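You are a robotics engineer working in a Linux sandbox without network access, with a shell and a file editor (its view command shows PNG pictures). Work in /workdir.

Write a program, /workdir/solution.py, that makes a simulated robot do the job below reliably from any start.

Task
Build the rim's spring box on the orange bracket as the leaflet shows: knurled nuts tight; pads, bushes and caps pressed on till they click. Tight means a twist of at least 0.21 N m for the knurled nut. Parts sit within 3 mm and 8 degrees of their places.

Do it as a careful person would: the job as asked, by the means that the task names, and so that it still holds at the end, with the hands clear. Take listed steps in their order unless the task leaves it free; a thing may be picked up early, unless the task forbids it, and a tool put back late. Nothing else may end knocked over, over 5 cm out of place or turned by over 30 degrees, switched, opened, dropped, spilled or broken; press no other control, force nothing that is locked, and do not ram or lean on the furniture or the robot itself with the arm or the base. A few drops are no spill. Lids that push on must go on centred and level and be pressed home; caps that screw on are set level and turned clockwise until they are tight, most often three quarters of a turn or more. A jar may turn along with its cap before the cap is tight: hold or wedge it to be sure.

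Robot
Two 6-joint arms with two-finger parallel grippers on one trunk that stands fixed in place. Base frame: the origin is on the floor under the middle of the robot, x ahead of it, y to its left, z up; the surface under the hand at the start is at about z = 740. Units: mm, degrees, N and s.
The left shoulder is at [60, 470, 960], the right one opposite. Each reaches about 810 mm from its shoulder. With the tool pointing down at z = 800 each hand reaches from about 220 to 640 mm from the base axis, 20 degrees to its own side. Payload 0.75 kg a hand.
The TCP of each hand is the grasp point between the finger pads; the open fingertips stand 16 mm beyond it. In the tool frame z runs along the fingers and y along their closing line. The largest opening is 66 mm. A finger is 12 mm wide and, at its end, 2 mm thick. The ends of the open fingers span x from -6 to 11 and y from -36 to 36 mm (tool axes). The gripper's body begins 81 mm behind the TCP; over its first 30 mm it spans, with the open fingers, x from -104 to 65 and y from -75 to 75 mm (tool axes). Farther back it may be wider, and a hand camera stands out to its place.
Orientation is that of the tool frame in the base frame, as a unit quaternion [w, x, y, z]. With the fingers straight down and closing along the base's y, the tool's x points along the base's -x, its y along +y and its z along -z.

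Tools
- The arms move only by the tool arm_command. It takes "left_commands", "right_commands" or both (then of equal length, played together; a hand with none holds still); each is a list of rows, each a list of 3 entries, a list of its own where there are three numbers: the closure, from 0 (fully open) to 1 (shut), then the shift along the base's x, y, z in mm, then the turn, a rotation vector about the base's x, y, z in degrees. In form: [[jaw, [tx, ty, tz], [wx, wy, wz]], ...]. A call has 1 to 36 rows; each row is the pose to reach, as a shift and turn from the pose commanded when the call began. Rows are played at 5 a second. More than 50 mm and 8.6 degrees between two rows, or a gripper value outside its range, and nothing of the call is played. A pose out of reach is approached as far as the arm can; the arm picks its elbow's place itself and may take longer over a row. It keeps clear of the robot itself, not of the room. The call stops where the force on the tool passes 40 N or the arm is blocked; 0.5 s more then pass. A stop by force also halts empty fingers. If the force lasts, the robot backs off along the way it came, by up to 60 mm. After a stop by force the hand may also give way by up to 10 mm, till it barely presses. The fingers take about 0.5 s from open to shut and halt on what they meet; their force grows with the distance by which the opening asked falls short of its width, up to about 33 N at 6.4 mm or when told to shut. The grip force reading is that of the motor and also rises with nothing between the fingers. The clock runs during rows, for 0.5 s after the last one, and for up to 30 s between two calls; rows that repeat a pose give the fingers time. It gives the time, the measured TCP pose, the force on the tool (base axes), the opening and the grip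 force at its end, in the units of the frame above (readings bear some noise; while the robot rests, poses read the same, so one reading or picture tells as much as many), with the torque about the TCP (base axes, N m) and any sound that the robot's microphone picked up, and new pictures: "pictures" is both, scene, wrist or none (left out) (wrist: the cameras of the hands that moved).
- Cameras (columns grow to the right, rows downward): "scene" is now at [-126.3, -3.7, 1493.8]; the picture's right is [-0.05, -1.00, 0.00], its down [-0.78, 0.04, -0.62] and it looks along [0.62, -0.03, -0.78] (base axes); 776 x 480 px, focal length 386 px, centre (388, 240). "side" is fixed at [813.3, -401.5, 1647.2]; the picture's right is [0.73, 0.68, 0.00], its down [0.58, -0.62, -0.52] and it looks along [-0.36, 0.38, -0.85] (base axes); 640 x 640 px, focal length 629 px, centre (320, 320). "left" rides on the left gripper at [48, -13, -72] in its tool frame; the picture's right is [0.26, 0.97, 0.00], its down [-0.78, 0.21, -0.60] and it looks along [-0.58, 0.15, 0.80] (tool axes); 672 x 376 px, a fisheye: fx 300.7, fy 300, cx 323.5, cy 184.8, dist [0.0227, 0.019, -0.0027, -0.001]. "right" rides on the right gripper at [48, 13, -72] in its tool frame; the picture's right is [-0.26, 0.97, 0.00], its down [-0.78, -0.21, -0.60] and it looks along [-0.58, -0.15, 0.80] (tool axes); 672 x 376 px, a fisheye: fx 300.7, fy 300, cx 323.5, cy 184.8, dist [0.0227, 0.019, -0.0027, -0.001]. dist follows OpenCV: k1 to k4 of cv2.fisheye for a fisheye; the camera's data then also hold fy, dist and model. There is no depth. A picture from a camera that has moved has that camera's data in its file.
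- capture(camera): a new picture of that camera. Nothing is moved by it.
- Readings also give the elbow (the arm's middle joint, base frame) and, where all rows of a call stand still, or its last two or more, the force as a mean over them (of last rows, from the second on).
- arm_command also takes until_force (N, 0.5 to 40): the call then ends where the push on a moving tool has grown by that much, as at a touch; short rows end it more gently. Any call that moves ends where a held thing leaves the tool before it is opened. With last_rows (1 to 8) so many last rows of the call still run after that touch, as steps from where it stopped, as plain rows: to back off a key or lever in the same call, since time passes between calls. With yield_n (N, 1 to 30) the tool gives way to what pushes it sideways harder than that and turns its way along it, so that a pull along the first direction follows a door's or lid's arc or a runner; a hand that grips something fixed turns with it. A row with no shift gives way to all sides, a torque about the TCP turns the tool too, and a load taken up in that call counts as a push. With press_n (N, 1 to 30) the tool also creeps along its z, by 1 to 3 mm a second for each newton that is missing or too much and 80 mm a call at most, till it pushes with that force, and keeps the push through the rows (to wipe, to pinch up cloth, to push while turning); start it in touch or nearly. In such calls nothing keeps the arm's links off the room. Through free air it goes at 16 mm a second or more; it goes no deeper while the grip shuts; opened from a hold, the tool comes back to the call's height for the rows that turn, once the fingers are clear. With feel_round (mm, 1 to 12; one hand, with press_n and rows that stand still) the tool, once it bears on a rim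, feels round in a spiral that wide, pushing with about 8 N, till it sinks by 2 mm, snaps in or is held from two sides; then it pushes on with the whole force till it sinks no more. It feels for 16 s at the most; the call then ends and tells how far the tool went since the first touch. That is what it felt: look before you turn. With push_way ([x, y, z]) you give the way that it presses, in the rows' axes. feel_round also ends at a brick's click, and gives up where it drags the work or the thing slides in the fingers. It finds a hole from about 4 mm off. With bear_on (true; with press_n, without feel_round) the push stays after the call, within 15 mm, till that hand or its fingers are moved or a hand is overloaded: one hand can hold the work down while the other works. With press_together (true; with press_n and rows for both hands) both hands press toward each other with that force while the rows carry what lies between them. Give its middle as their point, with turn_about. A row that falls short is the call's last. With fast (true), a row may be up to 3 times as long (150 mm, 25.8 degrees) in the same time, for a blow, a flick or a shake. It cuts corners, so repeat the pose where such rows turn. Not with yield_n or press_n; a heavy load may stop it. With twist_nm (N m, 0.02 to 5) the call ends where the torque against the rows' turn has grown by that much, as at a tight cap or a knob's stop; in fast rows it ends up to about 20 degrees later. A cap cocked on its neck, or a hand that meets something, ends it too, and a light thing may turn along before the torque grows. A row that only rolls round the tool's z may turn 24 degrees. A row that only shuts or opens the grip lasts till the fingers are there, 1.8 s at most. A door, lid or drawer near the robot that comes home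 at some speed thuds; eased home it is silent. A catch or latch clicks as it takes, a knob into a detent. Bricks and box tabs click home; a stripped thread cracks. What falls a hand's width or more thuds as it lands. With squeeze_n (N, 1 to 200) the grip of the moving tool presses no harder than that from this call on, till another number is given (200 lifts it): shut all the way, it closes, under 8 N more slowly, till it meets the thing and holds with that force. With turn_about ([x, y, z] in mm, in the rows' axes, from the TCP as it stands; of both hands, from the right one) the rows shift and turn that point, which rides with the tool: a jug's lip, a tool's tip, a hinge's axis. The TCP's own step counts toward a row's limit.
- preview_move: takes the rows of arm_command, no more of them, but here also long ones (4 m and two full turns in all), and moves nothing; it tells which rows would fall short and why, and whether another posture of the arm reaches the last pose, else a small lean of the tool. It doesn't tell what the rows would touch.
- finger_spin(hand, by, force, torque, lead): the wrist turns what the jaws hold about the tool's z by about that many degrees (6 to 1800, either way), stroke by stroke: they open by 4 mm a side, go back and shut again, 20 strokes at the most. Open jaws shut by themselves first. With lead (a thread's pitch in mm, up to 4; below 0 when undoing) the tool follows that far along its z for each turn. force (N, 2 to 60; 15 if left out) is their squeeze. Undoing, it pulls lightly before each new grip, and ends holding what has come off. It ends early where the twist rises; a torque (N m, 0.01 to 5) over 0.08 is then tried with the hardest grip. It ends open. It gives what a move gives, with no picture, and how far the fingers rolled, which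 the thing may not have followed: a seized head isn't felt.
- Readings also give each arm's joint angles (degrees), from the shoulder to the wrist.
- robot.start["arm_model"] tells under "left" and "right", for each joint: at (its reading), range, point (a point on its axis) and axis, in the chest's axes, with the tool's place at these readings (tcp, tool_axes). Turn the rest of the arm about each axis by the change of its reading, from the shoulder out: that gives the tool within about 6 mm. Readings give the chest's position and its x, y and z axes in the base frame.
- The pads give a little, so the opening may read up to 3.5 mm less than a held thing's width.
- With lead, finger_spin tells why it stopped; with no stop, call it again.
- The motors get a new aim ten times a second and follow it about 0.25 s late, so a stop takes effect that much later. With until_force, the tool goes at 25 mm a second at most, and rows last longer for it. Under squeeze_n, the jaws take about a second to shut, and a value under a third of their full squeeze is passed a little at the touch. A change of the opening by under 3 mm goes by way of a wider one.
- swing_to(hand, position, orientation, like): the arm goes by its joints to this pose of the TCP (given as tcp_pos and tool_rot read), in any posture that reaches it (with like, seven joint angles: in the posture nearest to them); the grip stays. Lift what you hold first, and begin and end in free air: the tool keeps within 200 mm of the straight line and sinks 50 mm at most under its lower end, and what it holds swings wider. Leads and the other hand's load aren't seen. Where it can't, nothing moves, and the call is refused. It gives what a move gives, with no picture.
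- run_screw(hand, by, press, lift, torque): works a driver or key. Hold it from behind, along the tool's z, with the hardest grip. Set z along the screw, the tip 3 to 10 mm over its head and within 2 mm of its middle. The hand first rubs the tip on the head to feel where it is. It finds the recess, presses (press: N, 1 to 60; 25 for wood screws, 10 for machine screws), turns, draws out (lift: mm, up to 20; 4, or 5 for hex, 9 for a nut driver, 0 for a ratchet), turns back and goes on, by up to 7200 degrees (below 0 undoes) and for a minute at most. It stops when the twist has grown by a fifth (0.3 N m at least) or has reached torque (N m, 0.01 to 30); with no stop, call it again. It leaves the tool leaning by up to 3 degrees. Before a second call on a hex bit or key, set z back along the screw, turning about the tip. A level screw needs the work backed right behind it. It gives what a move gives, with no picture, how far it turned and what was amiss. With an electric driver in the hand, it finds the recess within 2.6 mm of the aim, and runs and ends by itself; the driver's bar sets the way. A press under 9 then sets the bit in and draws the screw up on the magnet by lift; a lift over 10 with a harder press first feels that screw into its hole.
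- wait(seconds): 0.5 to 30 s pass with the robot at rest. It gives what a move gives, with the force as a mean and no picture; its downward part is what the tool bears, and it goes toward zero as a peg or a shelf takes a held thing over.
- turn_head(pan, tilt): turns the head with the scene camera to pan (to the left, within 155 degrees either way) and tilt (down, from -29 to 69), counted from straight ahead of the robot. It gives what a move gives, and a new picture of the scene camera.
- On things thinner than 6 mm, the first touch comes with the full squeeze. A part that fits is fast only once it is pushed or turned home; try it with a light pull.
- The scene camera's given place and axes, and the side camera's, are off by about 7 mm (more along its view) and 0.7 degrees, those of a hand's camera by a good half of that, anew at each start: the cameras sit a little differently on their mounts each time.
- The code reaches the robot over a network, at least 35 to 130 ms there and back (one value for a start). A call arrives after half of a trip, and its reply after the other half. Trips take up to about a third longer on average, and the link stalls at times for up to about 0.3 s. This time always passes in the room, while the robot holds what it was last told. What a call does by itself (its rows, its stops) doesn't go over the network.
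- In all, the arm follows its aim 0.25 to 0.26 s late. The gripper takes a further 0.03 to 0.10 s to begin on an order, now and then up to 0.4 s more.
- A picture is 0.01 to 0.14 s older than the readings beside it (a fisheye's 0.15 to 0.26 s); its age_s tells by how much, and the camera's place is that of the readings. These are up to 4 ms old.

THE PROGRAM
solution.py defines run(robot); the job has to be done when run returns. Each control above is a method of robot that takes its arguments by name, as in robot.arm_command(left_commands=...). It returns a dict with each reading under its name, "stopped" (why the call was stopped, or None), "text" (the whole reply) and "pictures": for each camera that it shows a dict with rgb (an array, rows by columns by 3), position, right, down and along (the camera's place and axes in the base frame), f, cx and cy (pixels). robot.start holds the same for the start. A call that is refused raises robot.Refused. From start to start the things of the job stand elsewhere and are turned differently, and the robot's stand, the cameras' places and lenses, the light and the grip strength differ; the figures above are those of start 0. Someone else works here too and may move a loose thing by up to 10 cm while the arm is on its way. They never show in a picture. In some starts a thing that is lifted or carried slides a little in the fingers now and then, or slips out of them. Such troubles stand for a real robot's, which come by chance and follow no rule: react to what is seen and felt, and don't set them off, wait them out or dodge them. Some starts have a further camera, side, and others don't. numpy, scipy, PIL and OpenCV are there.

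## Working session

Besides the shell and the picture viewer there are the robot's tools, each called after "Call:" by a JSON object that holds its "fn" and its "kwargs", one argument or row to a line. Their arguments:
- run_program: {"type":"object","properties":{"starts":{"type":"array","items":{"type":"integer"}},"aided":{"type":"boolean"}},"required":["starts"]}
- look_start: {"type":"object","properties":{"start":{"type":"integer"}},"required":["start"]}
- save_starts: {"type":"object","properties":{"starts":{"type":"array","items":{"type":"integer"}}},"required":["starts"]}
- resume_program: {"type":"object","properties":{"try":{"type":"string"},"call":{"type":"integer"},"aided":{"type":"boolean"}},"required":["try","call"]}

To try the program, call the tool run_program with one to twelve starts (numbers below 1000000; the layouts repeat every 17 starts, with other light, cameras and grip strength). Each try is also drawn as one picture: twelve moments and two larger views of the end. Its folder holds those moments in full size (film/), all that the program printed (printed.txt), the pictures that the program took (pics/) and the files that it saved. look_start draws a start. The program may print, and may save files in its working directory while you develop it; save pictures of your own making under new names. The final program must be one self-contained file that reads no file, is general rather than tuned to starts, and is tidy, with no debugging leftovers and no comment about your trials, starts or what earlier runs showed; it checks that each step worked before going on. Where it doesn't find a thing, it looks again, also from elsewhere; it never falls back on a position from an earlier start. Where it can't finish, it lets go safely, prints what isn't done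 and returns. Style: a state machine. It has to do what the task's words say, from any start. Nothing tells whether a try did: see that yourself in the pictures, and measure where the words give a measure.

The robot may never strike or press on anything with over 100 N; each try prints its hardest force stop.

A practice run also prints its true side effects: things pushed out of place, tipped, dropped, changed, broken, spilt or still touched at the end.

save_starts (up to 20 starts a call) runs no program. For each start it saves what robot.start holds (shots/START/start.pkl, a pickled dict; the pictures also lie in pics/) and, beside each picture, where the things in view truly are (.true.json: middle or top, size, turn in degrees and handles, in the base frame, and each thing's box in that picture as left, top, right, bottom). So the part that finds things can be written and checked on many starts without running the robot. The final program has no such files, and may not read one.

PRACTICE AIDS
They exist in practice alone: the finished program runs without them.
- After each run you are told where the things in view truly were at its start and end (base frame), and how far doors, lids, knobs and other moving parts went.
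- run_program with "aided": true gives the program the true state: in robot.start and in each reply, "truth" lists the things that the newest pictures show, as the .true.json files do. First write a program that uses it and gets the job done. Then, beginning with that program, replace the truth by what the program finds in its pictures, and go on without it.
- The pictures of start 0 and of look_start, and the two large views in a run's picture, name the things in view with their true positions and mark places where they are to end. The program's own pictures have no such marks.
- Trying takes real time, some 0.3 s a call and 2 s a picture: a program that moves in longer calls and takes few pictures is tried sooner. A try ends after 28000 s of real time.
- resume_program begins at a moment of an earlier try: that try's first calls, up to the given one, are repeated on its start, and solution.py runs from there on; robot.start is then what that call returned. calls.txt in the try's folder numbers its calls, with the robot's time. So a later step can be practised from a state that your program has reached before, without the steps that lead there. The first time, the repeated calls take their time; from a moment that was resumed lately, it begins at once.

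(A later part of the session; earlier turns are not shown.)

```bash
cd /workdir; cat src/e_world.py dev/viz.py dev/base.py; cat solution.py
```

```text
from d_arm import *  #dev

# ----------------------------------------------------------------------------
# Where things are
# ----------------------------------------------------------------------------

class Part:
    """A small part: the site that it lies on or is fitted to, and its pose there."""

    def __init__(self, name, site, pose):
        self.name, self.kind, self.site, self.pose = name, KINDS[name], site, pose


def top_view(picture, paint, height, cell):
    """Likeness to a paint on a level grid over the table, and the grid's x and y."""
    xs, ys = np.arange(190, 860, cell), np.arange(-540, 541, cell)
    grid = np.stack(np.meshgrid(xs, ys, [TABLE_Z + height], indexing='ij'), -1)[:, :, 0]
    pixels = picture.project(carry(inv(picture.told), grid))
    return sample(picture.likeness(paint), pixels) * np.float32(picture.shows(pixels)), grid


def find_slab(picture, slab, taken):
    """Best place for a site's base plate in the head's picture, away from the plates already taken."""
    cell, border = 4, 14
    corners = np.array([end for edge in slab.edges for end in edge[:2]])
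    low, high = corners.min(0), corners.max(0)
    view, grid = top_view(picture, slab.paint, high[2], cell)
    for other in taken:
        flat = carry(inv(other.pose), grid) * [1, 1, 0] + UP
        view[other.distance(flat) < 8] = 0
    span = np.arange(-42, 43) * cell
    patch = np.stack(np.meshgrid(span, span, [1.0], indexing='ij'), -1)[:, :, 0]
    best = (-np.inf, None)
    for angle in range(-60, 61, 3):
        local = patch @ rot(z=angle)
        outside = np.maximum(low - local, local - high)[..., :2].max(-1)
        inner, ring = outside < 0, (outside > 2) & (outside < border)
        score = cv2.filter2D(view, -1, np.float32(inner / inner.sum() - ring / ring.sum()),
                             borderType=cv2.BORDER_CONSTANT)
        peak = np.unravel_index(np.argmax(score), score.shape)
        if score[peak] > best[0]:
            best = (score[peak], frame((*grid[peak][:2], TABLE_Z), rot(z=angle)))
    return best


class World:
    """The sites (bracket, rocker, trays, rack) as the head sees them, and the parts on them."""

    def __init__(self, link):
        self.link = link
        self.gains = grey_gains(link.latest['pictures']['scene']['rgb'])
        self.places = {}
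        self.parts = [Part(name, kind.tray, slot) for name, kind in KINDS.items() for slot in kind.slots]
        self.rocker_fitted = False

    def solids(self, site, without=None):
        solids = list(SITE_SHAPES[site])
        if site == 'bracket' and self.rocker_fitted:
            solids += placed(SITE_SHAPES['rocker'], frame(ROCKER_SEAT * UP))
        for part in self.parts:
            if part.site == site and part is not without:
                solids += placed(part.kind.solids, part.pose)
        return solids

    def around(self, site, without=None):
        """Everything that stands on the table, in one site's frame."""
        back = inv(self.places[site])
        return [solid for name, place in self.places.items()
                for solid in placed(self.solids(name, without), back @ place)] + placed(ROOM, back)

    def head_picture(self, pan=0.0, tilt=48.0):
        self.link.call('turn_head', pan=pan, tilt=tilt)
        return Picture(self.link.call('capture', camera='scene')['pictures']['scene'], self.gains)

    def survey(self, picture):
        """Find the sites in a picture of the head's; gives those that are missing."""
        taken, missing = [], []
        for site, shape in SITE_SHAPES.items():
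            if site == 'rocker' and self.rocker_fitted:
                continue
            score, place = find_slab(picture, shape[0], taken)
            if score < 0.3:
                missing.append(site)
                continue
            fit = Fit(picture, self.solids(site), inv(picture.told) @ place, (6, 6, 0, 0, 0, 4),
                      reaches=(4, 3, 2), step=4.0)
            self.places[site] = picture.told @ fit.pose
            taken += placed(shape[:1], self.places[site])
        return missing

    def bearing(self, hand, site):
        if site not in hand.bearings:
            hand.bearings[site] = Bearing(self.places[site], hand.skew)
        return hand.bearings[site]

    def sight(self, hand, site, picture, read, held=(), without=None, doubt=4.0):
        """Fit a site to a hand's picture and learn from it; gives the site's pose in the camera's frame.

        doubt is how far (mm) the site may be from where the hand expects it.
        """
        bearing = self.bearing(hand, site)
        solids = self.solids(site, without)
        hiders = hand.fingers_in_view() + placed(held, hand.mount)
        expected = hand.mount @ inv(bearing.local(read))
        for doubt in (doubt, max(30.0, doubt)):
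            steps = np.linspace(-doubt, doubt, 2 * int(np.ceil(doubt / 2.5)) + 1)
            turns = (0,) if doubt < 10 else (-9, -6, -3, 0, 3, 6, 9)
            moves = [frame((x, y, 0), rot(z=a)) for a in turns for x in steps for y in steps]
            guess, _ = best_guess(picture, solids, expected, moves, hiders, step=6.0)
            tilt = 0.7 if doubt < 10 else 3.0
            fit = Fit(picture, solids, guess, (4 + tilt, 4 + tilt, 2 + 2 * tilt, tilt, tilt, 2), hiders,
                      reaches=(8, 5, 3, 3) if doubt < 10 else (16, 12, 8, 5, 3, 3))
            if fit.share > 0.5 and fit.count > 40:
                break
        else:
            return None
        self.last_fit = fit  #dev
        first = bearing.place is self.places[site]
        bearing.learn(read, inv(fit.pose) @ hand.mount, heading(bearing.place) if first else None)
        hand.skew = bearing.skew
        return fit.pose
import sys; sys.path.insert(0,'/workdir/src')
from b_vision import *
import pickle
from PIL import Image
np.set_printoptions(precision=2,suppress=True,linewidth=200)
def overlay(pic,items,sc=2,match=False):
    im=cv2.resize(pic.data['rgb'],None,fx=sc,fy=sc,interpolation=cv2.INTER_CUBIC)
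    for it in items:
        solids,pose=it[:2]; hid=it[2] if len(it)>2 else ()
        e=Edges(pic,solids,pose,hid,1.5)
        if not len(e.points): continue
        px,n=e.in_picture(pic,pose)
        for p,b in zip(px,e.bold):
            q=np.round((p+.5)*sc-.5).astype(int); im[q[1],q[0]:q[0]+1]=(0,255,0) if b else (0,255,255)
            if sc>=2: im[q[1]:q[1]+2,q[0]:q[0]+2]=(0,255,0) if b else (0,255,255)
    return im
def mont(ims,cols,name='/workdir/m.png',flip=True):
    if flip: ims=[i[::-1,::-1] for i in ims]
    h=max(i.shape[0] for i in ims);w=max(i.shape[1] for i in ims)
    W=np.zeros((h*((len(ims)+cols-1)//cols),w*cols,3),np.uint8)
    for k,i in enumerate(ims): W[(k//cols)*h:(k//cols)*h+i.shape[0],(k%cols)*w:(k%cols)*w+i.shape[1]]=i
    Image.fromarray(W).save(name)
def Tq(st,h):
    q=st[h+'_tool_rot']; return frame(st[h+'_tcp_pos'],Rotation.from_quat([q[1],q[2],q[3],q[0]]).as_matrix())
import numpy as np, pickle, time
from scipy.spatial.transform import Rotation as Rot
from PIL import Image
def Rq(q): return Rot.from_quat([q[1],q[2],q[3],q[0]]).as_matrix()
def qR(R):
    q=Rot.from_matrix(R).as_quat(); return [float(q[3]),float(q[0]),float(q[1]),float(q[2])]
def rv(v): return Rot.from_rotvec(np.radians(v)).as_matrix()
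def vr(R): return np.degrees(Rot.from_matrix(R).as_rotvec())
DOWN=np.diag([-1.,1,-1])
def down(yaw=0,pitch=0): return rv([0,0,yaw])@rv([0,-pitch,0])@DOWN
class B:
    def __init__(s,robot):
        s.r=robot; s.st=robot.start; s.jaw={'left':0,'right':0}; s.log=[]
    def pose(s,h): return np.array(s.st[h+'_tcp_pos']),Rq(s.st[h+'_tool_rot'])
    def rel(s,h,d,w=(0,0,0),jaw=None,step=40,astep=8,hold=0,**kw):
        if jaw is not None: s.jaw[h]=jaw
        d=np.array(d,float);w=np.array(w,float)
        n=max(1,int(np.ceil(max(np.linalg.norm(d)/step,np.linalg.norm(w)/astep))))
        rows=[[s.jaw[h],(d*(i+1)/n).tolist(),(w*(i+1)/n).tolist()] for i in range(n)]
        rows+=[rows[-1]]*hold
        s.st=s.r.arm_command(**{h+'_commands':rows},**kw)
        return s.st
    def go(s,h,p,R,it=1,**kw):
        for i in range(it):
            p0,R0=s.pose(h)
            s.rel(h,np.array(p)-p0,vr(R@R0.T),**kw)
        p0,R0=s.pose(h)
        print(h,'go',np.round(p,1),'err',np.round(p0-p,1),np.round(vr(R0@R.T),1),s.st['stopped'],'t',s.st['time'])
    def snap(s,cam,name):
        o=s.r.capture(camera=cam)
        p=o['pictures'][cam]
        pickle.dump(dict(pic=p,st={k:v for k,v in s.st.items() if k!='pictures'},truth=o.get('truth')),open(name+'.pkl','wb'))
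        Image.fromarray(p['rgb']).save(name+'.png')
        return o
SH={'left':np.array([60.,470,960]),'right':np.array([60.,-470,960])}
L1=np.hypot(59.55,300);A1=np.arctan2(59.55,300);L2=300.;L3=199.7
def ik(h,p,R):
    w=np.array(p)-L3*R[:,2]-SH[h]
    a=np.arctan2(w[1],w[0]); r=np.hypot(w[0],w[1]); D=np.hypot(r,w[2])
    c=(D*D-L1*L1-L2*L2)/(2*L1*L2)
    if abs(c)>1: return None
    e=np.arccos(c); q4=e+A1
    q2=np.arctan2(r,w[2])-np.arctan2(L2*np.sin(e),L1+L2*np.cos(e))-A1
    M=(rv([0,0,np.degrees(a)])@rv([0,np.degrees(q2+q4),0])).T@R
    q5=np.arctan2(M[1,2],M[0,2]); q6=np.arccos(np.clip(M[2,2],-1,1)); q7=np.arctan2(M[2,1],-M[2,0])
    s=-1 if h=='left' else 1
    return np.degrees([s*a,q2,0,q4,s*q5,q6,s*q7]),D
def radial(h,p):
    d=np.array(p)-SH[h]; return np.degrees(np.arctan2(d[1],d[0]))
class C(B):
    """tracks the commanded pose"""
    def __init__(s,robot):
        B.__init__(s,robot); s.cmd={h:s.pose(h) for h in SH}
    def to(s,h,p,R=None,quiet=False,**kw):
        p0,R0=s.cmd[h]
        if R is None: R=R0
        p=np.array(p,float)
        s.rel(h,p-p0,vr(R@R0.T),**kw); s.cmd[h]=(p,R)
        p0,R0=s.pose(h)
        if not quiet: print(h,'to',np.round(p,1),'err',np.round(p0-p,1),np.round(vr(R0@R.T),1),'F',s.st[h+'_force'],'gap',s.st[h+'_finger_gap'],s.st['stopped'],'t',s.st['time'], 'REACH' if 'out of reach' in s.st['text'] else '')
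def fkq(h,q):
    s=-1 if h=='left' else 1
    R=rv([0,0,s*q[0]])@rv([0,q[1],0]); p=SH[h]+R@[59.55,0,300]
    R=R@rv([0,q[3],0]); p=p+R@[0,0,L2]
    R=R@rv([0,0,s*q[4]])@rv([0,q[5],0])@rv([0,0,s*q[6]])
    return p+L3*R[:,2],R
import sys,os
sys.path.insert(0,'/workdir/dev')
from base import *
np.set_printoptions(precision=2,suppress=True,linewidth=200)
def play(b,h,poses,**kw):
    p0,R0=b.cmd[h]
    rows=[[b.jaw[h],(p-p0).tolist(),vr(R@R0.T).tolist()] for p,R in poses]
    b.st=b.r.arm_command(**{h+'_commands':rows},**kw); b.cmd[h]=poses[-1]
def run(robot):
    b=C(robot); t0=time.time(); rng=np.random.default_rng(0)
    b.to('left',[350,350,1000],down(0),quiet=True)
    h='right'; P=np.array([380,-30,860.]); a=radial(h,P)
    R=down(a,0); b.to(h,P,R,hold=2)
    er=rv([0,0,a])
    D=np.array([1,-2.2,0,1.6,1.5,1.5,1.5])
    prof={'step':[1,1,0],'r3':[1,1,.67,.33,0],'r8':[1,1,.87,.75,.62,.5,.37,.25,.12,0],
      'ease':[1,1,.6,.3,.12,.04,0],
      'dith':[1.2,-1.1,1,-.9,.8,-.7,.6,-.5,.4,-.3,.2,-.1,0],
      'dith2':[1,1,-.8,-.8,.65,.65,-.5,-.5,.4,.4,-.3,-.3,.2,.2,0]}
    for name in list(prof)+['vert']:
        E=[];Q=[]
        for k in range(7):
            p=P+rng.uniform(-3,3,3); q0=ik(h,p,R)[0]
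            if name=='vert': poses=[(p+er@[-6,6,25],R)]*2+[(p+er@[-6,6,25]*s,R) for s in (.67,.33,0)]
            else: poses=[fkq(h,q0+s*D) for s in prof[name]]
            play(b,h,poses)
            pm,Rm=b.pose(h); E.append(er.T@(pm-p)); Q.append((np.array(b.st[h+'_joint angles'])-q0)[[0,1,3,4,5,6]])
        print(name,'mean',np.mean(E,0),'std',np.std(E,0),'q',np.mean(Q,0),np.std(Q,0))
    for k in range(4):
        b.st=robot.wait(seconds=1); print(b.pose(h)[0],b.st[h+'_joint angles'])
    print('real',time.time()-t0,b.st['time'])
```

View /workdir/start0/pics/000_scene.png

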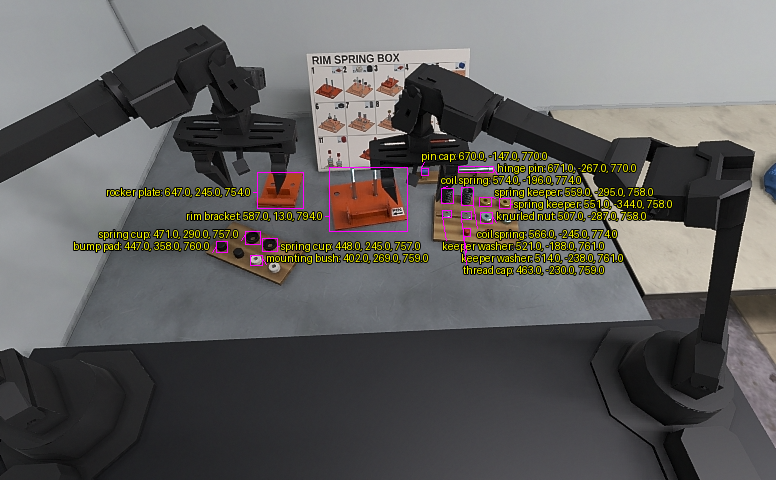

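View /workdir/start0/pics/000_side.png

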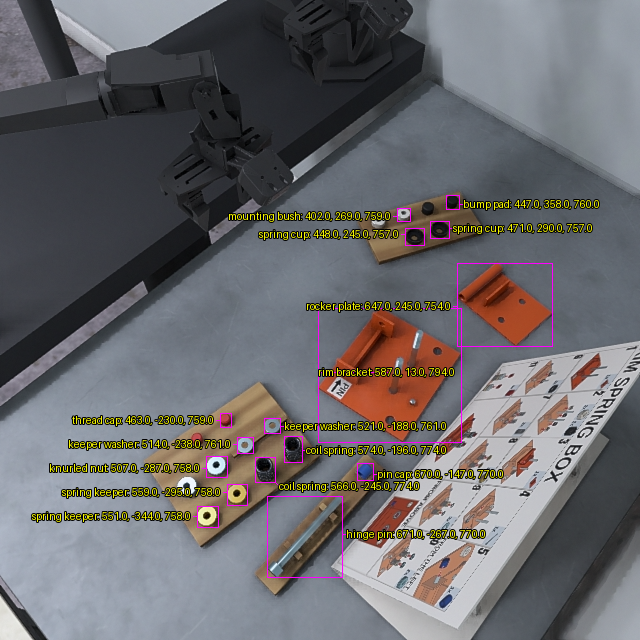

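```bash
cd /workdir; cat lay.py; python3 lay.py | head -40; ls runs runs/005_start0 shots/0 shots/0/pics; cat shots/0/pics/*scene*.true.json | head -c 3000
```

```text
import json,glob,pickle
for s in range(17):
    th={}
    for f in glob.glob(f'shots/{s}/pics/*.true.json'):
        for t in json.load(open(f))['things']:
            th[(t['name'],tuple(t['centre']))]=t
    d=pickle.load(open(f'shots/{s}/start.pkl','rb'))
    print('---',s,list(d['pictures']),d['left_tcp_pos'],d['right_tcp_pos'],d['head pan, tilt'],d['chest position'],d['pictures']['scene']['position'],d['pictures']['scene']['f'],d['pictures']['left']['f'],d['pictures']['left']['rgb'].shape, d['pictures']['scene']['rgb'].shape)
    print('; '.join(f"{k[0]} {[int(x) for x in k[1]]} {int(t['yaw'])}" for k,t in sorted(th.items())))
--- 0 ['scene', 'right', 'left', 'side'] [308.7, 173.0, 1087.0] [343.0, -79.9, 1018.3] [-2.6, 51.4] [0.1, 0.2, 960.0] [-126.3   -3.7 1493.8] 386.1 300.7 (376, 672, 3) (480, 776, 3)
bump pad [447, 358, 760] -117; coil spring [566, -245, 774] -29; coil spring [574, -196, 774] -99; hinge pin [671, -267, 770] 0; keeper washer [514, -238, 761] -99; keeper washer [521, -188, 761] -99; knurled nut [507, -287, 758] -99; mounting bush [402, 269, 759] -117; pin cap [670, -147, 770] 0; rim bracket [587, 13, 794] -82; rocker plate [647, 245, 754] -95; spring cup [448, 245, 757] -117; spring cup [471, 290, 757] -117; spring keeper [551, -344, 758] -99; spring keeper [559, -295, 758] -99; thread cap [463, -230, 759] -99
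--- 1 ['scene', 'right', 'left', 'side'] [395.8, 275.5, 1023.6] [340.5, -91.8, 1038.4] [7.5, 39.1] [-0.0, -0.2, 960.0] [-115.8   12.  1512.5] 392.6 300.7 (376, 672, 3) (480, 776, 3)
bump pad [450, 349, 760] -106; coil spring [542, -181, 774] -23; coil spring [545, -131, 774] -93; hinge pin [658, -282, 770] -22; keeper washer [489, -178, 761] -93; keeper washer [492, -128, 761] -93; knurled nut [487, -228, 758] -93; mounting bush [422, 253, 759] -106; pin cap [703, -171, 770] -22; rim bracket [576, 32, 794] -97; rocker plate [664, 211, 754] -83; spring cup [472, 239, 757] -106; spring cup [486, 287, 757] -106; spring keeper [537, -281, 758] -93; spring keeper [540, -231, 758] -93; thread cap [437, -176, 759] -93
--- 2 ['scene', 'right', 'left', 'side'] [367.0, 199.3, 1038.5] [280.4, -66.6, 1079.8] [9.1, 52.6] [0.0, -0.0, 959.9] [-128.5   12.5 1492.2] 290.0 300.7 (376, 672, 3) (480, 776, 3)
bump pad [437, 353, 760] -86; coil spring [511, -158, 774] -89; coil spring [512, -208, 774] -19; hinge pin [695, -197, 770] 12; keeper washer [458, -160, 761] -89; keeper washer [459, -210, 761] -89; knurled nut [461, -260, 758] -89; mounting bush [443, 253, 759] -86; pin cap [671, -79, 770] 12; rim bracket [532, -4, 794] -78; rocker plate [666, 257, 754] -58; spring cup [492, 307, 757] -86; spring cup [495, 257, 757] -86; spring keeper [514, -258, 758] -89; spring keeper [515, -308, 758] -89; thread cap [408, -211, 759] -89
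--- 3 ['scene', 'right', 'left', 'side'] [265.0, 115.9, 1080.7] [321.2, -144.5, 996.7] [-13.0, 55.0] [0.1, 0.1, 960.1] [-130.5  -17.6 1486.3] 336.9 300.7 (376, 672, 3) (480, 776, 3)
bump pad [401, 292, 760] -63; coil spring [427, -147, 774] -70; coil spring [443, -194, 774] 0; hinge pin [609, -300, 770] 17; keeper washer [377, -165, 761] -70; keeper washer [394, -212, 761] -70; knurled nut [410, -259, 758] -70; mounting bush [446, 203, 759] -63; pin cap [573, -186, 770] 17; rim bracket [578, 8, 794] -91; rocker plate [659, 203, 754] -107; spring cup [470, 271, 757] -63; spring cup [492, 226, 757] -63; spring keeper [460, -241, 758] -70; spring keeper [477, -289, 758] -70; thread cap [345, -230, 759] -70
--- 4 ['scene', 'right', 'left', 'side'] [312.3, 166.6, 1103.6] [339.8, -93.1, 995.6] [-9.0, 42.4] [-0.0, 0.1, 959.7] [-118.8  -14.1 1507.3] 319.3 300.7 (376, 672, 3) (480, 776, 3)
bump pad [413, 353, 760] -69; coil spring [521, -153, 774] -64; coil spring [543, -198, 774] 6; hinge pin [676, -246, 770] -12; keeper washer [473, -176, 761] -64; keeper washer [495, -221, 761] -64; knurled nut [517, -266, 758] -64; mounting bush [448, 259, 759] -69; pin cap [700, -128, 770] -12; rim bracket [609, 28, 794] -85; rocker plate [659, 229, 754] -76; spring cup [479, 324, 757] -69; spring cup [497, 278, 757] -69; spring keeper [565, -243, 758] -64; spring keeper [586, -288, 758] -64; thread cap [448, -244, 759] -64
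--- 5 ['scene', 'right', 'left', 'side'] [265.6, 115.0, 1092.6] [331.0, -121.5, 1021.5] [-12.8, 48.0] [-0.0, -0.0, 960.0] [-124.8  -18.7 1498.8] 370.7 300.7 (376, 672, 3) (480, 776, 3)
bump pad [468, 341, 760] -106; coil spring [572, -248, 774] -40; coil spring [589, -201, 774] -110; hinge pin [699, -232, 770] 3; keeper washer [522, -229, 761] -110; keeper washer [540, -182, 761] -110; knurled nut [505, -276, 758] -110; mounting bush [441, 245, 759] -106; pin cap [692, -112, 770] 3; rim bracket [567, 8, 794] -95; rocker plate [653, 211, 754] -95; spring cup [491, 231, 757] -106; spring cup [504, 279, 757] -106; spring keeper [537, -341, 758] -110; spring keeper [554, -295, 758] -110; thread cap [473, -211, 759] -110
--- 6 ['scene', 'right', 'left', 'side'] [308.0, 174.3, 1055.6] [342.8, -81.6, 1035.2] [11.5, 59.2] [-0.0, 0.2, 960.0] [-136.6   14.3 1483.5] 311.8 300.7 (376, 672, 3) (480, 776, 3)
bump pad [457, 381, 760] -99; coil spring [575, -232, 774] -26; coil spring [580, -182, 774] -96; hinge pin [688, -220, 770] -1; keeper washer [523, -226, 761] -96; keeper washer [527, -177, 761] -96; knurled nut [518, -276, 758] -96; mounting bush [442, 282, 759] -99; pin cap [689, -100, 770] -1; rim bracket [529, 14, 794] -88; rocker plate [666, 245, 754] -78; spring cup [493, 274, 757] -99; spring cup [501, 324, 757] -99; spring keeper [566, -331, 758] -96; spring keeper [571, -281, 758] -96; thread cap [471, -221, 759] -96
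--- 7 ['scene', 'right', 'left', 'side'] [304.5, 179.1, 1111.7] [341.9, -85.2, 1036.8] [-9.8, 54.9] [0.0, 0.1, 959.9] [-131.2  -13.1 1489.1] 388.9 300.7 (376, 672, 3) (480, 776, 3)
bump pad [460, 365, 760] -93; coil spring [588, -150, 774] -85; coil spring [592, -199, 774] -15; hinge pin [670, -273, 770] 1; keeper washer [535, -155, 761] -85; keeper washer [540, -204, 761] -85; knurled nut [544, -254, 758] -85; mounting bush [455, 265, 759] -93; pin cap [667, -153, 770] 1; rim bracket [596, 30, 794] -98; rocker plate [650, 253, 754] -93; spring cup [507, 263, 757] -93; spring cup [509, 313, 757] -93; spring keeper [597, -249, 758] -85; spring keeper [602, -299, 758] -85; thread cap [488, -209, 759] -85
--- 8 ['scene', 'right', 'left', 'side'] [262.6, 120.7, 1081.6] [330.2, -124.3, 1054.3] [-8.6, 52.8] [-0.1, 0.1, 960.2] [-128.6  -11.8 1492. ] 334.6 300.7 (376, 672, 3) (480, 776, 3)
bump pad [480, 352, 760] -107; coil spring [578, -199, 774] -20; coil spring [578, -149, 774] -90; hinge pin [690, -240, 770] 9; keeper washer [525, -198, 761] -90; keeper washer [525, -148, 761] -90; knurled nut [524, -248, 758] -90; mounting bush [452, 256, 759] -107; pin cap [671, -121, 770] 9; rim bracket [533, 28, 794] -81; rocker plate [666, 206, 754] -83; spring cup [502, 241, 757] -107; spring cup [516, 289, 757] -107; spring keeper [577, -299, 758] -90; spring keeper [577, -249, 758] -90; thread cap [473, -198, 759] -90
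--- 9 ['scene', 'right', 'left', 'side'] [370.8, 191.7, 1030.0] [281.0, -64.9, 1066.7] [-13.3, 54.3] [0.0, 0.1, 959.9] [-131.5  -17.9 1489.8] 343.5 300.7 (376, 672, 3) (480, 776, 3)
bump pad [434, 348, 760] -91; coil spring [571, -207, 774] -23; coil spring [574, -157, 774] -93; hinge pin [667, -246, 770] -10; keeper washer [518, -204, 761] -93; keeper washer [521, -154, 761] -93; knurled nut [515, -254, 758] -93; mounting bush [432, 248, 759] -91; pin cap [689, -128, 770] -10; rim bracket [550, 27, 794] -92; rocker plate [668, 248, 754] -99; spring cup [484, 247, 757] -91; spring cup [485, 297, 757] -91; spring keeper [565, -307, 758] -93; spring keeper [568, -257, 758] -93; thread cap [466, -201, 759] -93
--- 10 ['scene', 'right', 'left', 'side'] [373.8, 186.6, 996.8] [326.8, -133.5, 1059.1] [-10.8, 44.3] [-0.0, 0.1, 960.0] [-120.8  -16.3 1504.3] 388.7 300.7 (376, 672, 3) (480, 776, 3)
bump pad [435, 300, 760] -95; coil spring [482, -114, 774] -80; coil spring [490, -163, 774] -10; hinge pin [628, -278, 770] 14; keeper washer [430, -123, 761] -80; keeper washer [438, -172, 761] -80; knurled nut [447, -221, 758] -80; mounting bush [427, 201, 759] -95; pin cap [600, -162, 770] 14; rim bracket [619, 29, 794] -89; rocker plate [651, 238, 754] -99; spring cup [479, 196, 757] -95; spring cup [483, 246, 757] -95; spring keeper [499, -213, 758] -80; spring keeper [507, -262, 758] -80; thread cap [387, -181, 759] -80
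--- 11 ['scene', 'right', 'left', 'side'] [302.3, 183.3, 1075.8] [343.7, -76.0, 995.8] [10.0, 45.2] [-0.1, -0.2, 959.9] [-121.5   15.1 1502.9] 315.9 300.7 (376, 672, 3) (480, 776, 3)
bump pad [383, 345, 760] -80; coil spring [493, -182, 774] -57; coil spring [521, -224, 774] 13; hinge pin [677, -262, 770] -4; keeper washer [449, -211, 761] -57; keeper washer [476, -253, 761] -57; knurled nut [504, -295, 758] -57; mounting bush [401, 247, 759] -80; pin cap [686, -143, 770] -4; rim bracket [541, 26, 794] -115; rocker plate [669, 242, 754] -101; spring cup [443, 305, 757] -80; spring cup [452, 256, 757] -80; spring keeper [548, -266, 758] -57; spring keeper [575, -308, 758] -57; thread cap [433, -282, 759] -57
--- 12 ['scene', 'right', 'left', 'side'] [368.1, 196.5, 997.1] [273.3, -92.5, 1062.2] [-10.6, 53.2] [-0.1, 0.2, 959.8] [-129.5  -14.5 1491.3] 395.3 300.7 (376, 672, 3) (480, 776, 3)
bump pad [459, 324, 760] -92; coil spring [514, -142, 774] -85; coil spring [519, -192, 774] -15; hinge pin [696, -285, 770] -3; keeper washer [461, -147, 761] -85; keeper washer [466, -197, 761] -85; knurled nut [471, -247, 758] -85; mounting bush [456, 224, 759] -92; pin cap [702, -166, 770] -3; rim bracket [533, 8, 794] -94; rocker plate [649, 204, 754] -98; spring cup [508, 222, 757] -92; spring cup [510, 272, 757] -92; spring keeper [524, -242, 758] -85; spring keeper [528, -292, 758] -85; thread cap [414, -202, 759] -85
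--- 13 ['scene', 'right', 'left', 'side'] [370.2, 192.5, 997.2] [346.4, -690.7, 988.8] [-5.6, 50.7] [0.3, -0.0, 960.0] [-125.9   -7.9 1494.8] 382.4 300.7 (376, 672, 3) (480, 776, 3)
bump pad [455, 368, 760] -69; coil spring [583, -233, 774] -24; coil spring [587, -183, 774] -94; hinge pin [704, -291, 770] -4; keeper washer [531, -229, 761] -94; keeper washer [534, -179, 761] -94; knurled nut [527, -279, 758] -94; mounting bush [490, 275, 759] -69; pin cap [712, -171, 770] -4; rim bracket [585, 18, 794] -76; rocker plate [679, 230, 754] -88; spring cup [521, 340, 757] -69; spring cup [539, 293, 757] -69; spring keeper [576, -333, 758] -94; spring keeper [580, -283, 758] -94; thread cap [479, -225, 759] -94
--- 14 ['scene', 'right', 'left', 'side'] [263.8, 118.1, 1089.6] [339.5, -94.8, 1039.4] [-12.3, 44.4] [-0.1, 0.0, 960.3] [-121.3  -18.6 1504. ] 355.9 300.7 (376, 672, 3) (480, 776, 3)
bump pad [449, 362, 760] -91; coil spring [504, -226, 774] -20; coil spring [504, -176, 774] -90; hinge pin [677, -278, 770] 9; keeper washer [451, -226, 761] -90; keeper washer [451, -176, 761] -90; knurled nut [452, -276, 758] -90; mounting bush [447, 262, 759] -91; pin cap [659, -160, 770] 9; rim bracket [566, 16, 794] -78; rocker plate [663, 244, 754] -107; spring cup [499, 261, 757] -91; spring cup [500, 311, 757] -91; spring keeper [505, -326, 758] -90; spring keeper [505, -276, 758] -90; thread cap [399, -226, 759] -90
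--- 15 ['scene', 'right', 'left', 'side'] [315.2, 158.3, 1041.2] [331.6, -119.6, 996.7] [-6.5, 36.8] [0.1, -0.1, 960.1] [-112.8  -10.8 1515.4] 288.3 300.7 (376, 672, 3) (480, 776, 3)
bump pad [449, 351, 760] -117; coil spring [495, -193, 774] -20; coil spring [495, -143, 774] -90; hinge pin [674, -270, 770] 16; keeper washer [442, -193, 761] -90; keeper washer [442, -143, 761] -90; knurled nut [442, -243, 758] -90; mounting bush [403, 262, 759] -117; pin cap [641, -155, 770] 16; rim bracket [576, 31, 794] -82; rocker plate [670, 260, 754] -81; spring cup [449, 238, 757] -117; spring cup [472, 282, 757] -117; spring keeper [495, -243, 758] -90; spring keeper [496, -293, 758] -90; thread cap [390, -194, 759] -90
--- 16 ['scene', 'right', 'left', 'side'] [263.2, 118.7, 1075.7] [334.4, -110.3, 996.4] [4.1, 41.7] [-0.1, 0.1, 960.1] [-117.3    6.5 1508.4] 347.6 300.7 (376, 672, 3) (480, 776, 3)
bump pad [432, 313, 760] -74; coil spring [511, -244, 774] -30; coil spring [520, -194, 774] -100; hinge pin [601, -301, 770] 6; keeper washer [458, -234, 761] -100; keeper washer [467, -185, 761] -100; knurled nut [449, -283, 758] -100; mounting bush [459, 217, 759] -74; pin cap [588, -182, 770] 6; rim bracket [531, 18, 794] -89; rocker plate [664, 234, 754] -123; spring cup [496, 279, 757] -74; spring cup [509, 231, 757] -74; spring keeper [492, -342, 758] -100; spring keeper [501, -293, 758] -100; thread cap [407, -225, 759] -100
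runs:
002_start1
003_start0
004_start0
005_start0
006_start0
007_start0
008_start0
008_start1

runs/005_start0:
c0.pkl
c0.png
c1.pkl
c1.png
c10.pkl
c10.png
c11.pkl
c11.png
c12.pkl
c12.png
c13.pkl
c13.png
c14.pkl
c14.png
c15.pkl
c15.png
c16.pkl
c16.png
c17.pkl
c17.png
c18.pkl
c18.png
c19.pkl
c19.png
c2.pkl
c2.png
c20.pkl
c20.png
c21.pkl
c21.png
c22.pkl
c22.png
c23.pkl
c23.png
c24.pkl
c24.png
c25.pkl
c25.png
c3.pkl
c3.png
c4.pkl
c4.png
c5.pkl
c5.png
c6.pkl
c6.png
c7.pkl
c7.png
c8.pkl
c8.png
c9.pkl
c9.png
calls.txt
film
film.png
pics
printed.txt
solution.py

shots/0:
pics
start.pkl

shots/0/pics:
000_left.json
000_left.png
000_left.true.json
000_right.json
000_right.png
000_right.true.json
000_scene.json
000_scene.png
000_scene.true.json
000_side.json
000_side.png
000_side.true.json
{"time_s": 0.0, "things": [{"name": "rim bracket", "centre": [587.0, 13.0, 794.0], "size": [184.0, 156.0, 108.0], "yaw": -82.0, "tilt": 0, "foot_top_z": [740.0, 848.0], "box": [329, 167, 407, 231]}, {"name": "rocker plate", "centre": [647.0, 245.0, 754.0], "size": [96.0, 130.0, 28.0], "yaw": -95.0, "tilt": 0, "foot_top_z": [740.0, 768.0], "box": [257, 172, 303, 208]}, {"name": "hinge pin", "centre": [671.0, -267.0, 770.0], "size": [18.0, 18.0, 136.0], "yaw": 0.0, "tilt": 90, "foot_top_z": [759.0, 780.0], "box": [458, 166, 493, 172]}, {"name": "spring cup", "centre": [471.0, 290.0, 757.0], "size": [32.0, 32.0, 10.0], "yaw": -117.0, "tilt": 0, "foot_top_z": [752.0, 762.0], "box": [245, 231, 260, 244]}, {"name": "coil spring", "centre": [574.0, -196.0, 774.0], "size": [26.0, 26.0, 45.0], "yaw": -99.0, "tilt": 0, "foot_top_z": [752.0, 797.0], "box": [441, 188, 453, 203]}, {"name": "spring keeper", "centre": [559.0, -295.0, 758.0], "size": [28.0, 28.0, 13.0], "yaw": -99.0, "tilt": 0, "foot_top_z": [752.0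, 765.0], "box": [479, 197, 491, 206]}, {"name": "keeper washer", "centre": [521.0, -188.0, 761.0], "size": [24.0, 24.0, 2.0], "yaw": -99.0, "tilt": 0, "foot_top_z": [760.0, 762.0], "box": [442, 210, 451, 217]}, {"name": "spring cup", "centre": [448.0, 245.0, 757.0], "size": [32.0, 32.0, 10.0], "yaw": -117.0, "tilt": 0, "foot_top_z": [752.0, 762.0], "box": [262, 238, 277, 251]}, {"name": "coil spring", "centre": [566.0, -245.0, 774.0], "size": [26.0, 26.0, 45.0], "yaw": -29.0, "tilt": 0, "foot_top_z": [752.0, 797.0], "box": [461, 187, 473, 205]}, {"name": "spring keeper", "centre": [551.0, -344.0, 758.0], "size": [28.0, 28.0, 13.0], "yaw": -99.0, "tilt": 0, "foot_top_z": [752.0, 765.0], "box": [499, 198, 510, 208]}, {"name": "keeper washer", "centre": [514.0, -238.0, 761.0], "size": [24.0, 24.0, 2.0], "yaw": -99.0, "tilt": 0, "foot_top_z": [760.0, 762.0], "box": [461, 211, 471, 219]}, {"name": "pin cap", "centre": [670.0, -147.0, 770.0], "size": [18.0, 18.0, 17.0], "yaw": 0.0, "tilt": 90, "foot_top_z": [759.0, 781.0], "box": [421, 168, 428, 175]}, {"name": "bump pad", "centre": [447.0, 358.0, 760.0], "size": [22.0, 22.0, 16.0], "yaw": -117.0, "tilt": 0, "foot_top_z": [752.0, 768.0], "box": [216, 241, 227, 252]}, {"name": "mounting bush", "centre": [402.0, 269.0, 759.0], "size": [24.0, 24.0, 14.0], "yaw": -117.0, "tilt": 0, "foot_top_z": [752.0, 766.0], "box": [250, 255, 262, 265]}, {"name": "knurled nut", "centre": [507.0, -287.0, 758.0], "size": [28.0, 28.0, 12.0], "yaw": -99.0, "tilt": 0, "foot_top_z": [752.0, 764.0], "box": [480, 212, 492, 223]}, {"name": "thread cap", "centre": [463.0, -230.0, 759.0], "size": [16.0, 16.0, 15.0], "yaw": -99.0, "tilt": 0, "foot_top_z": [752.0, 767.0], "box": [463, 228, 470, 236]}]}
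```

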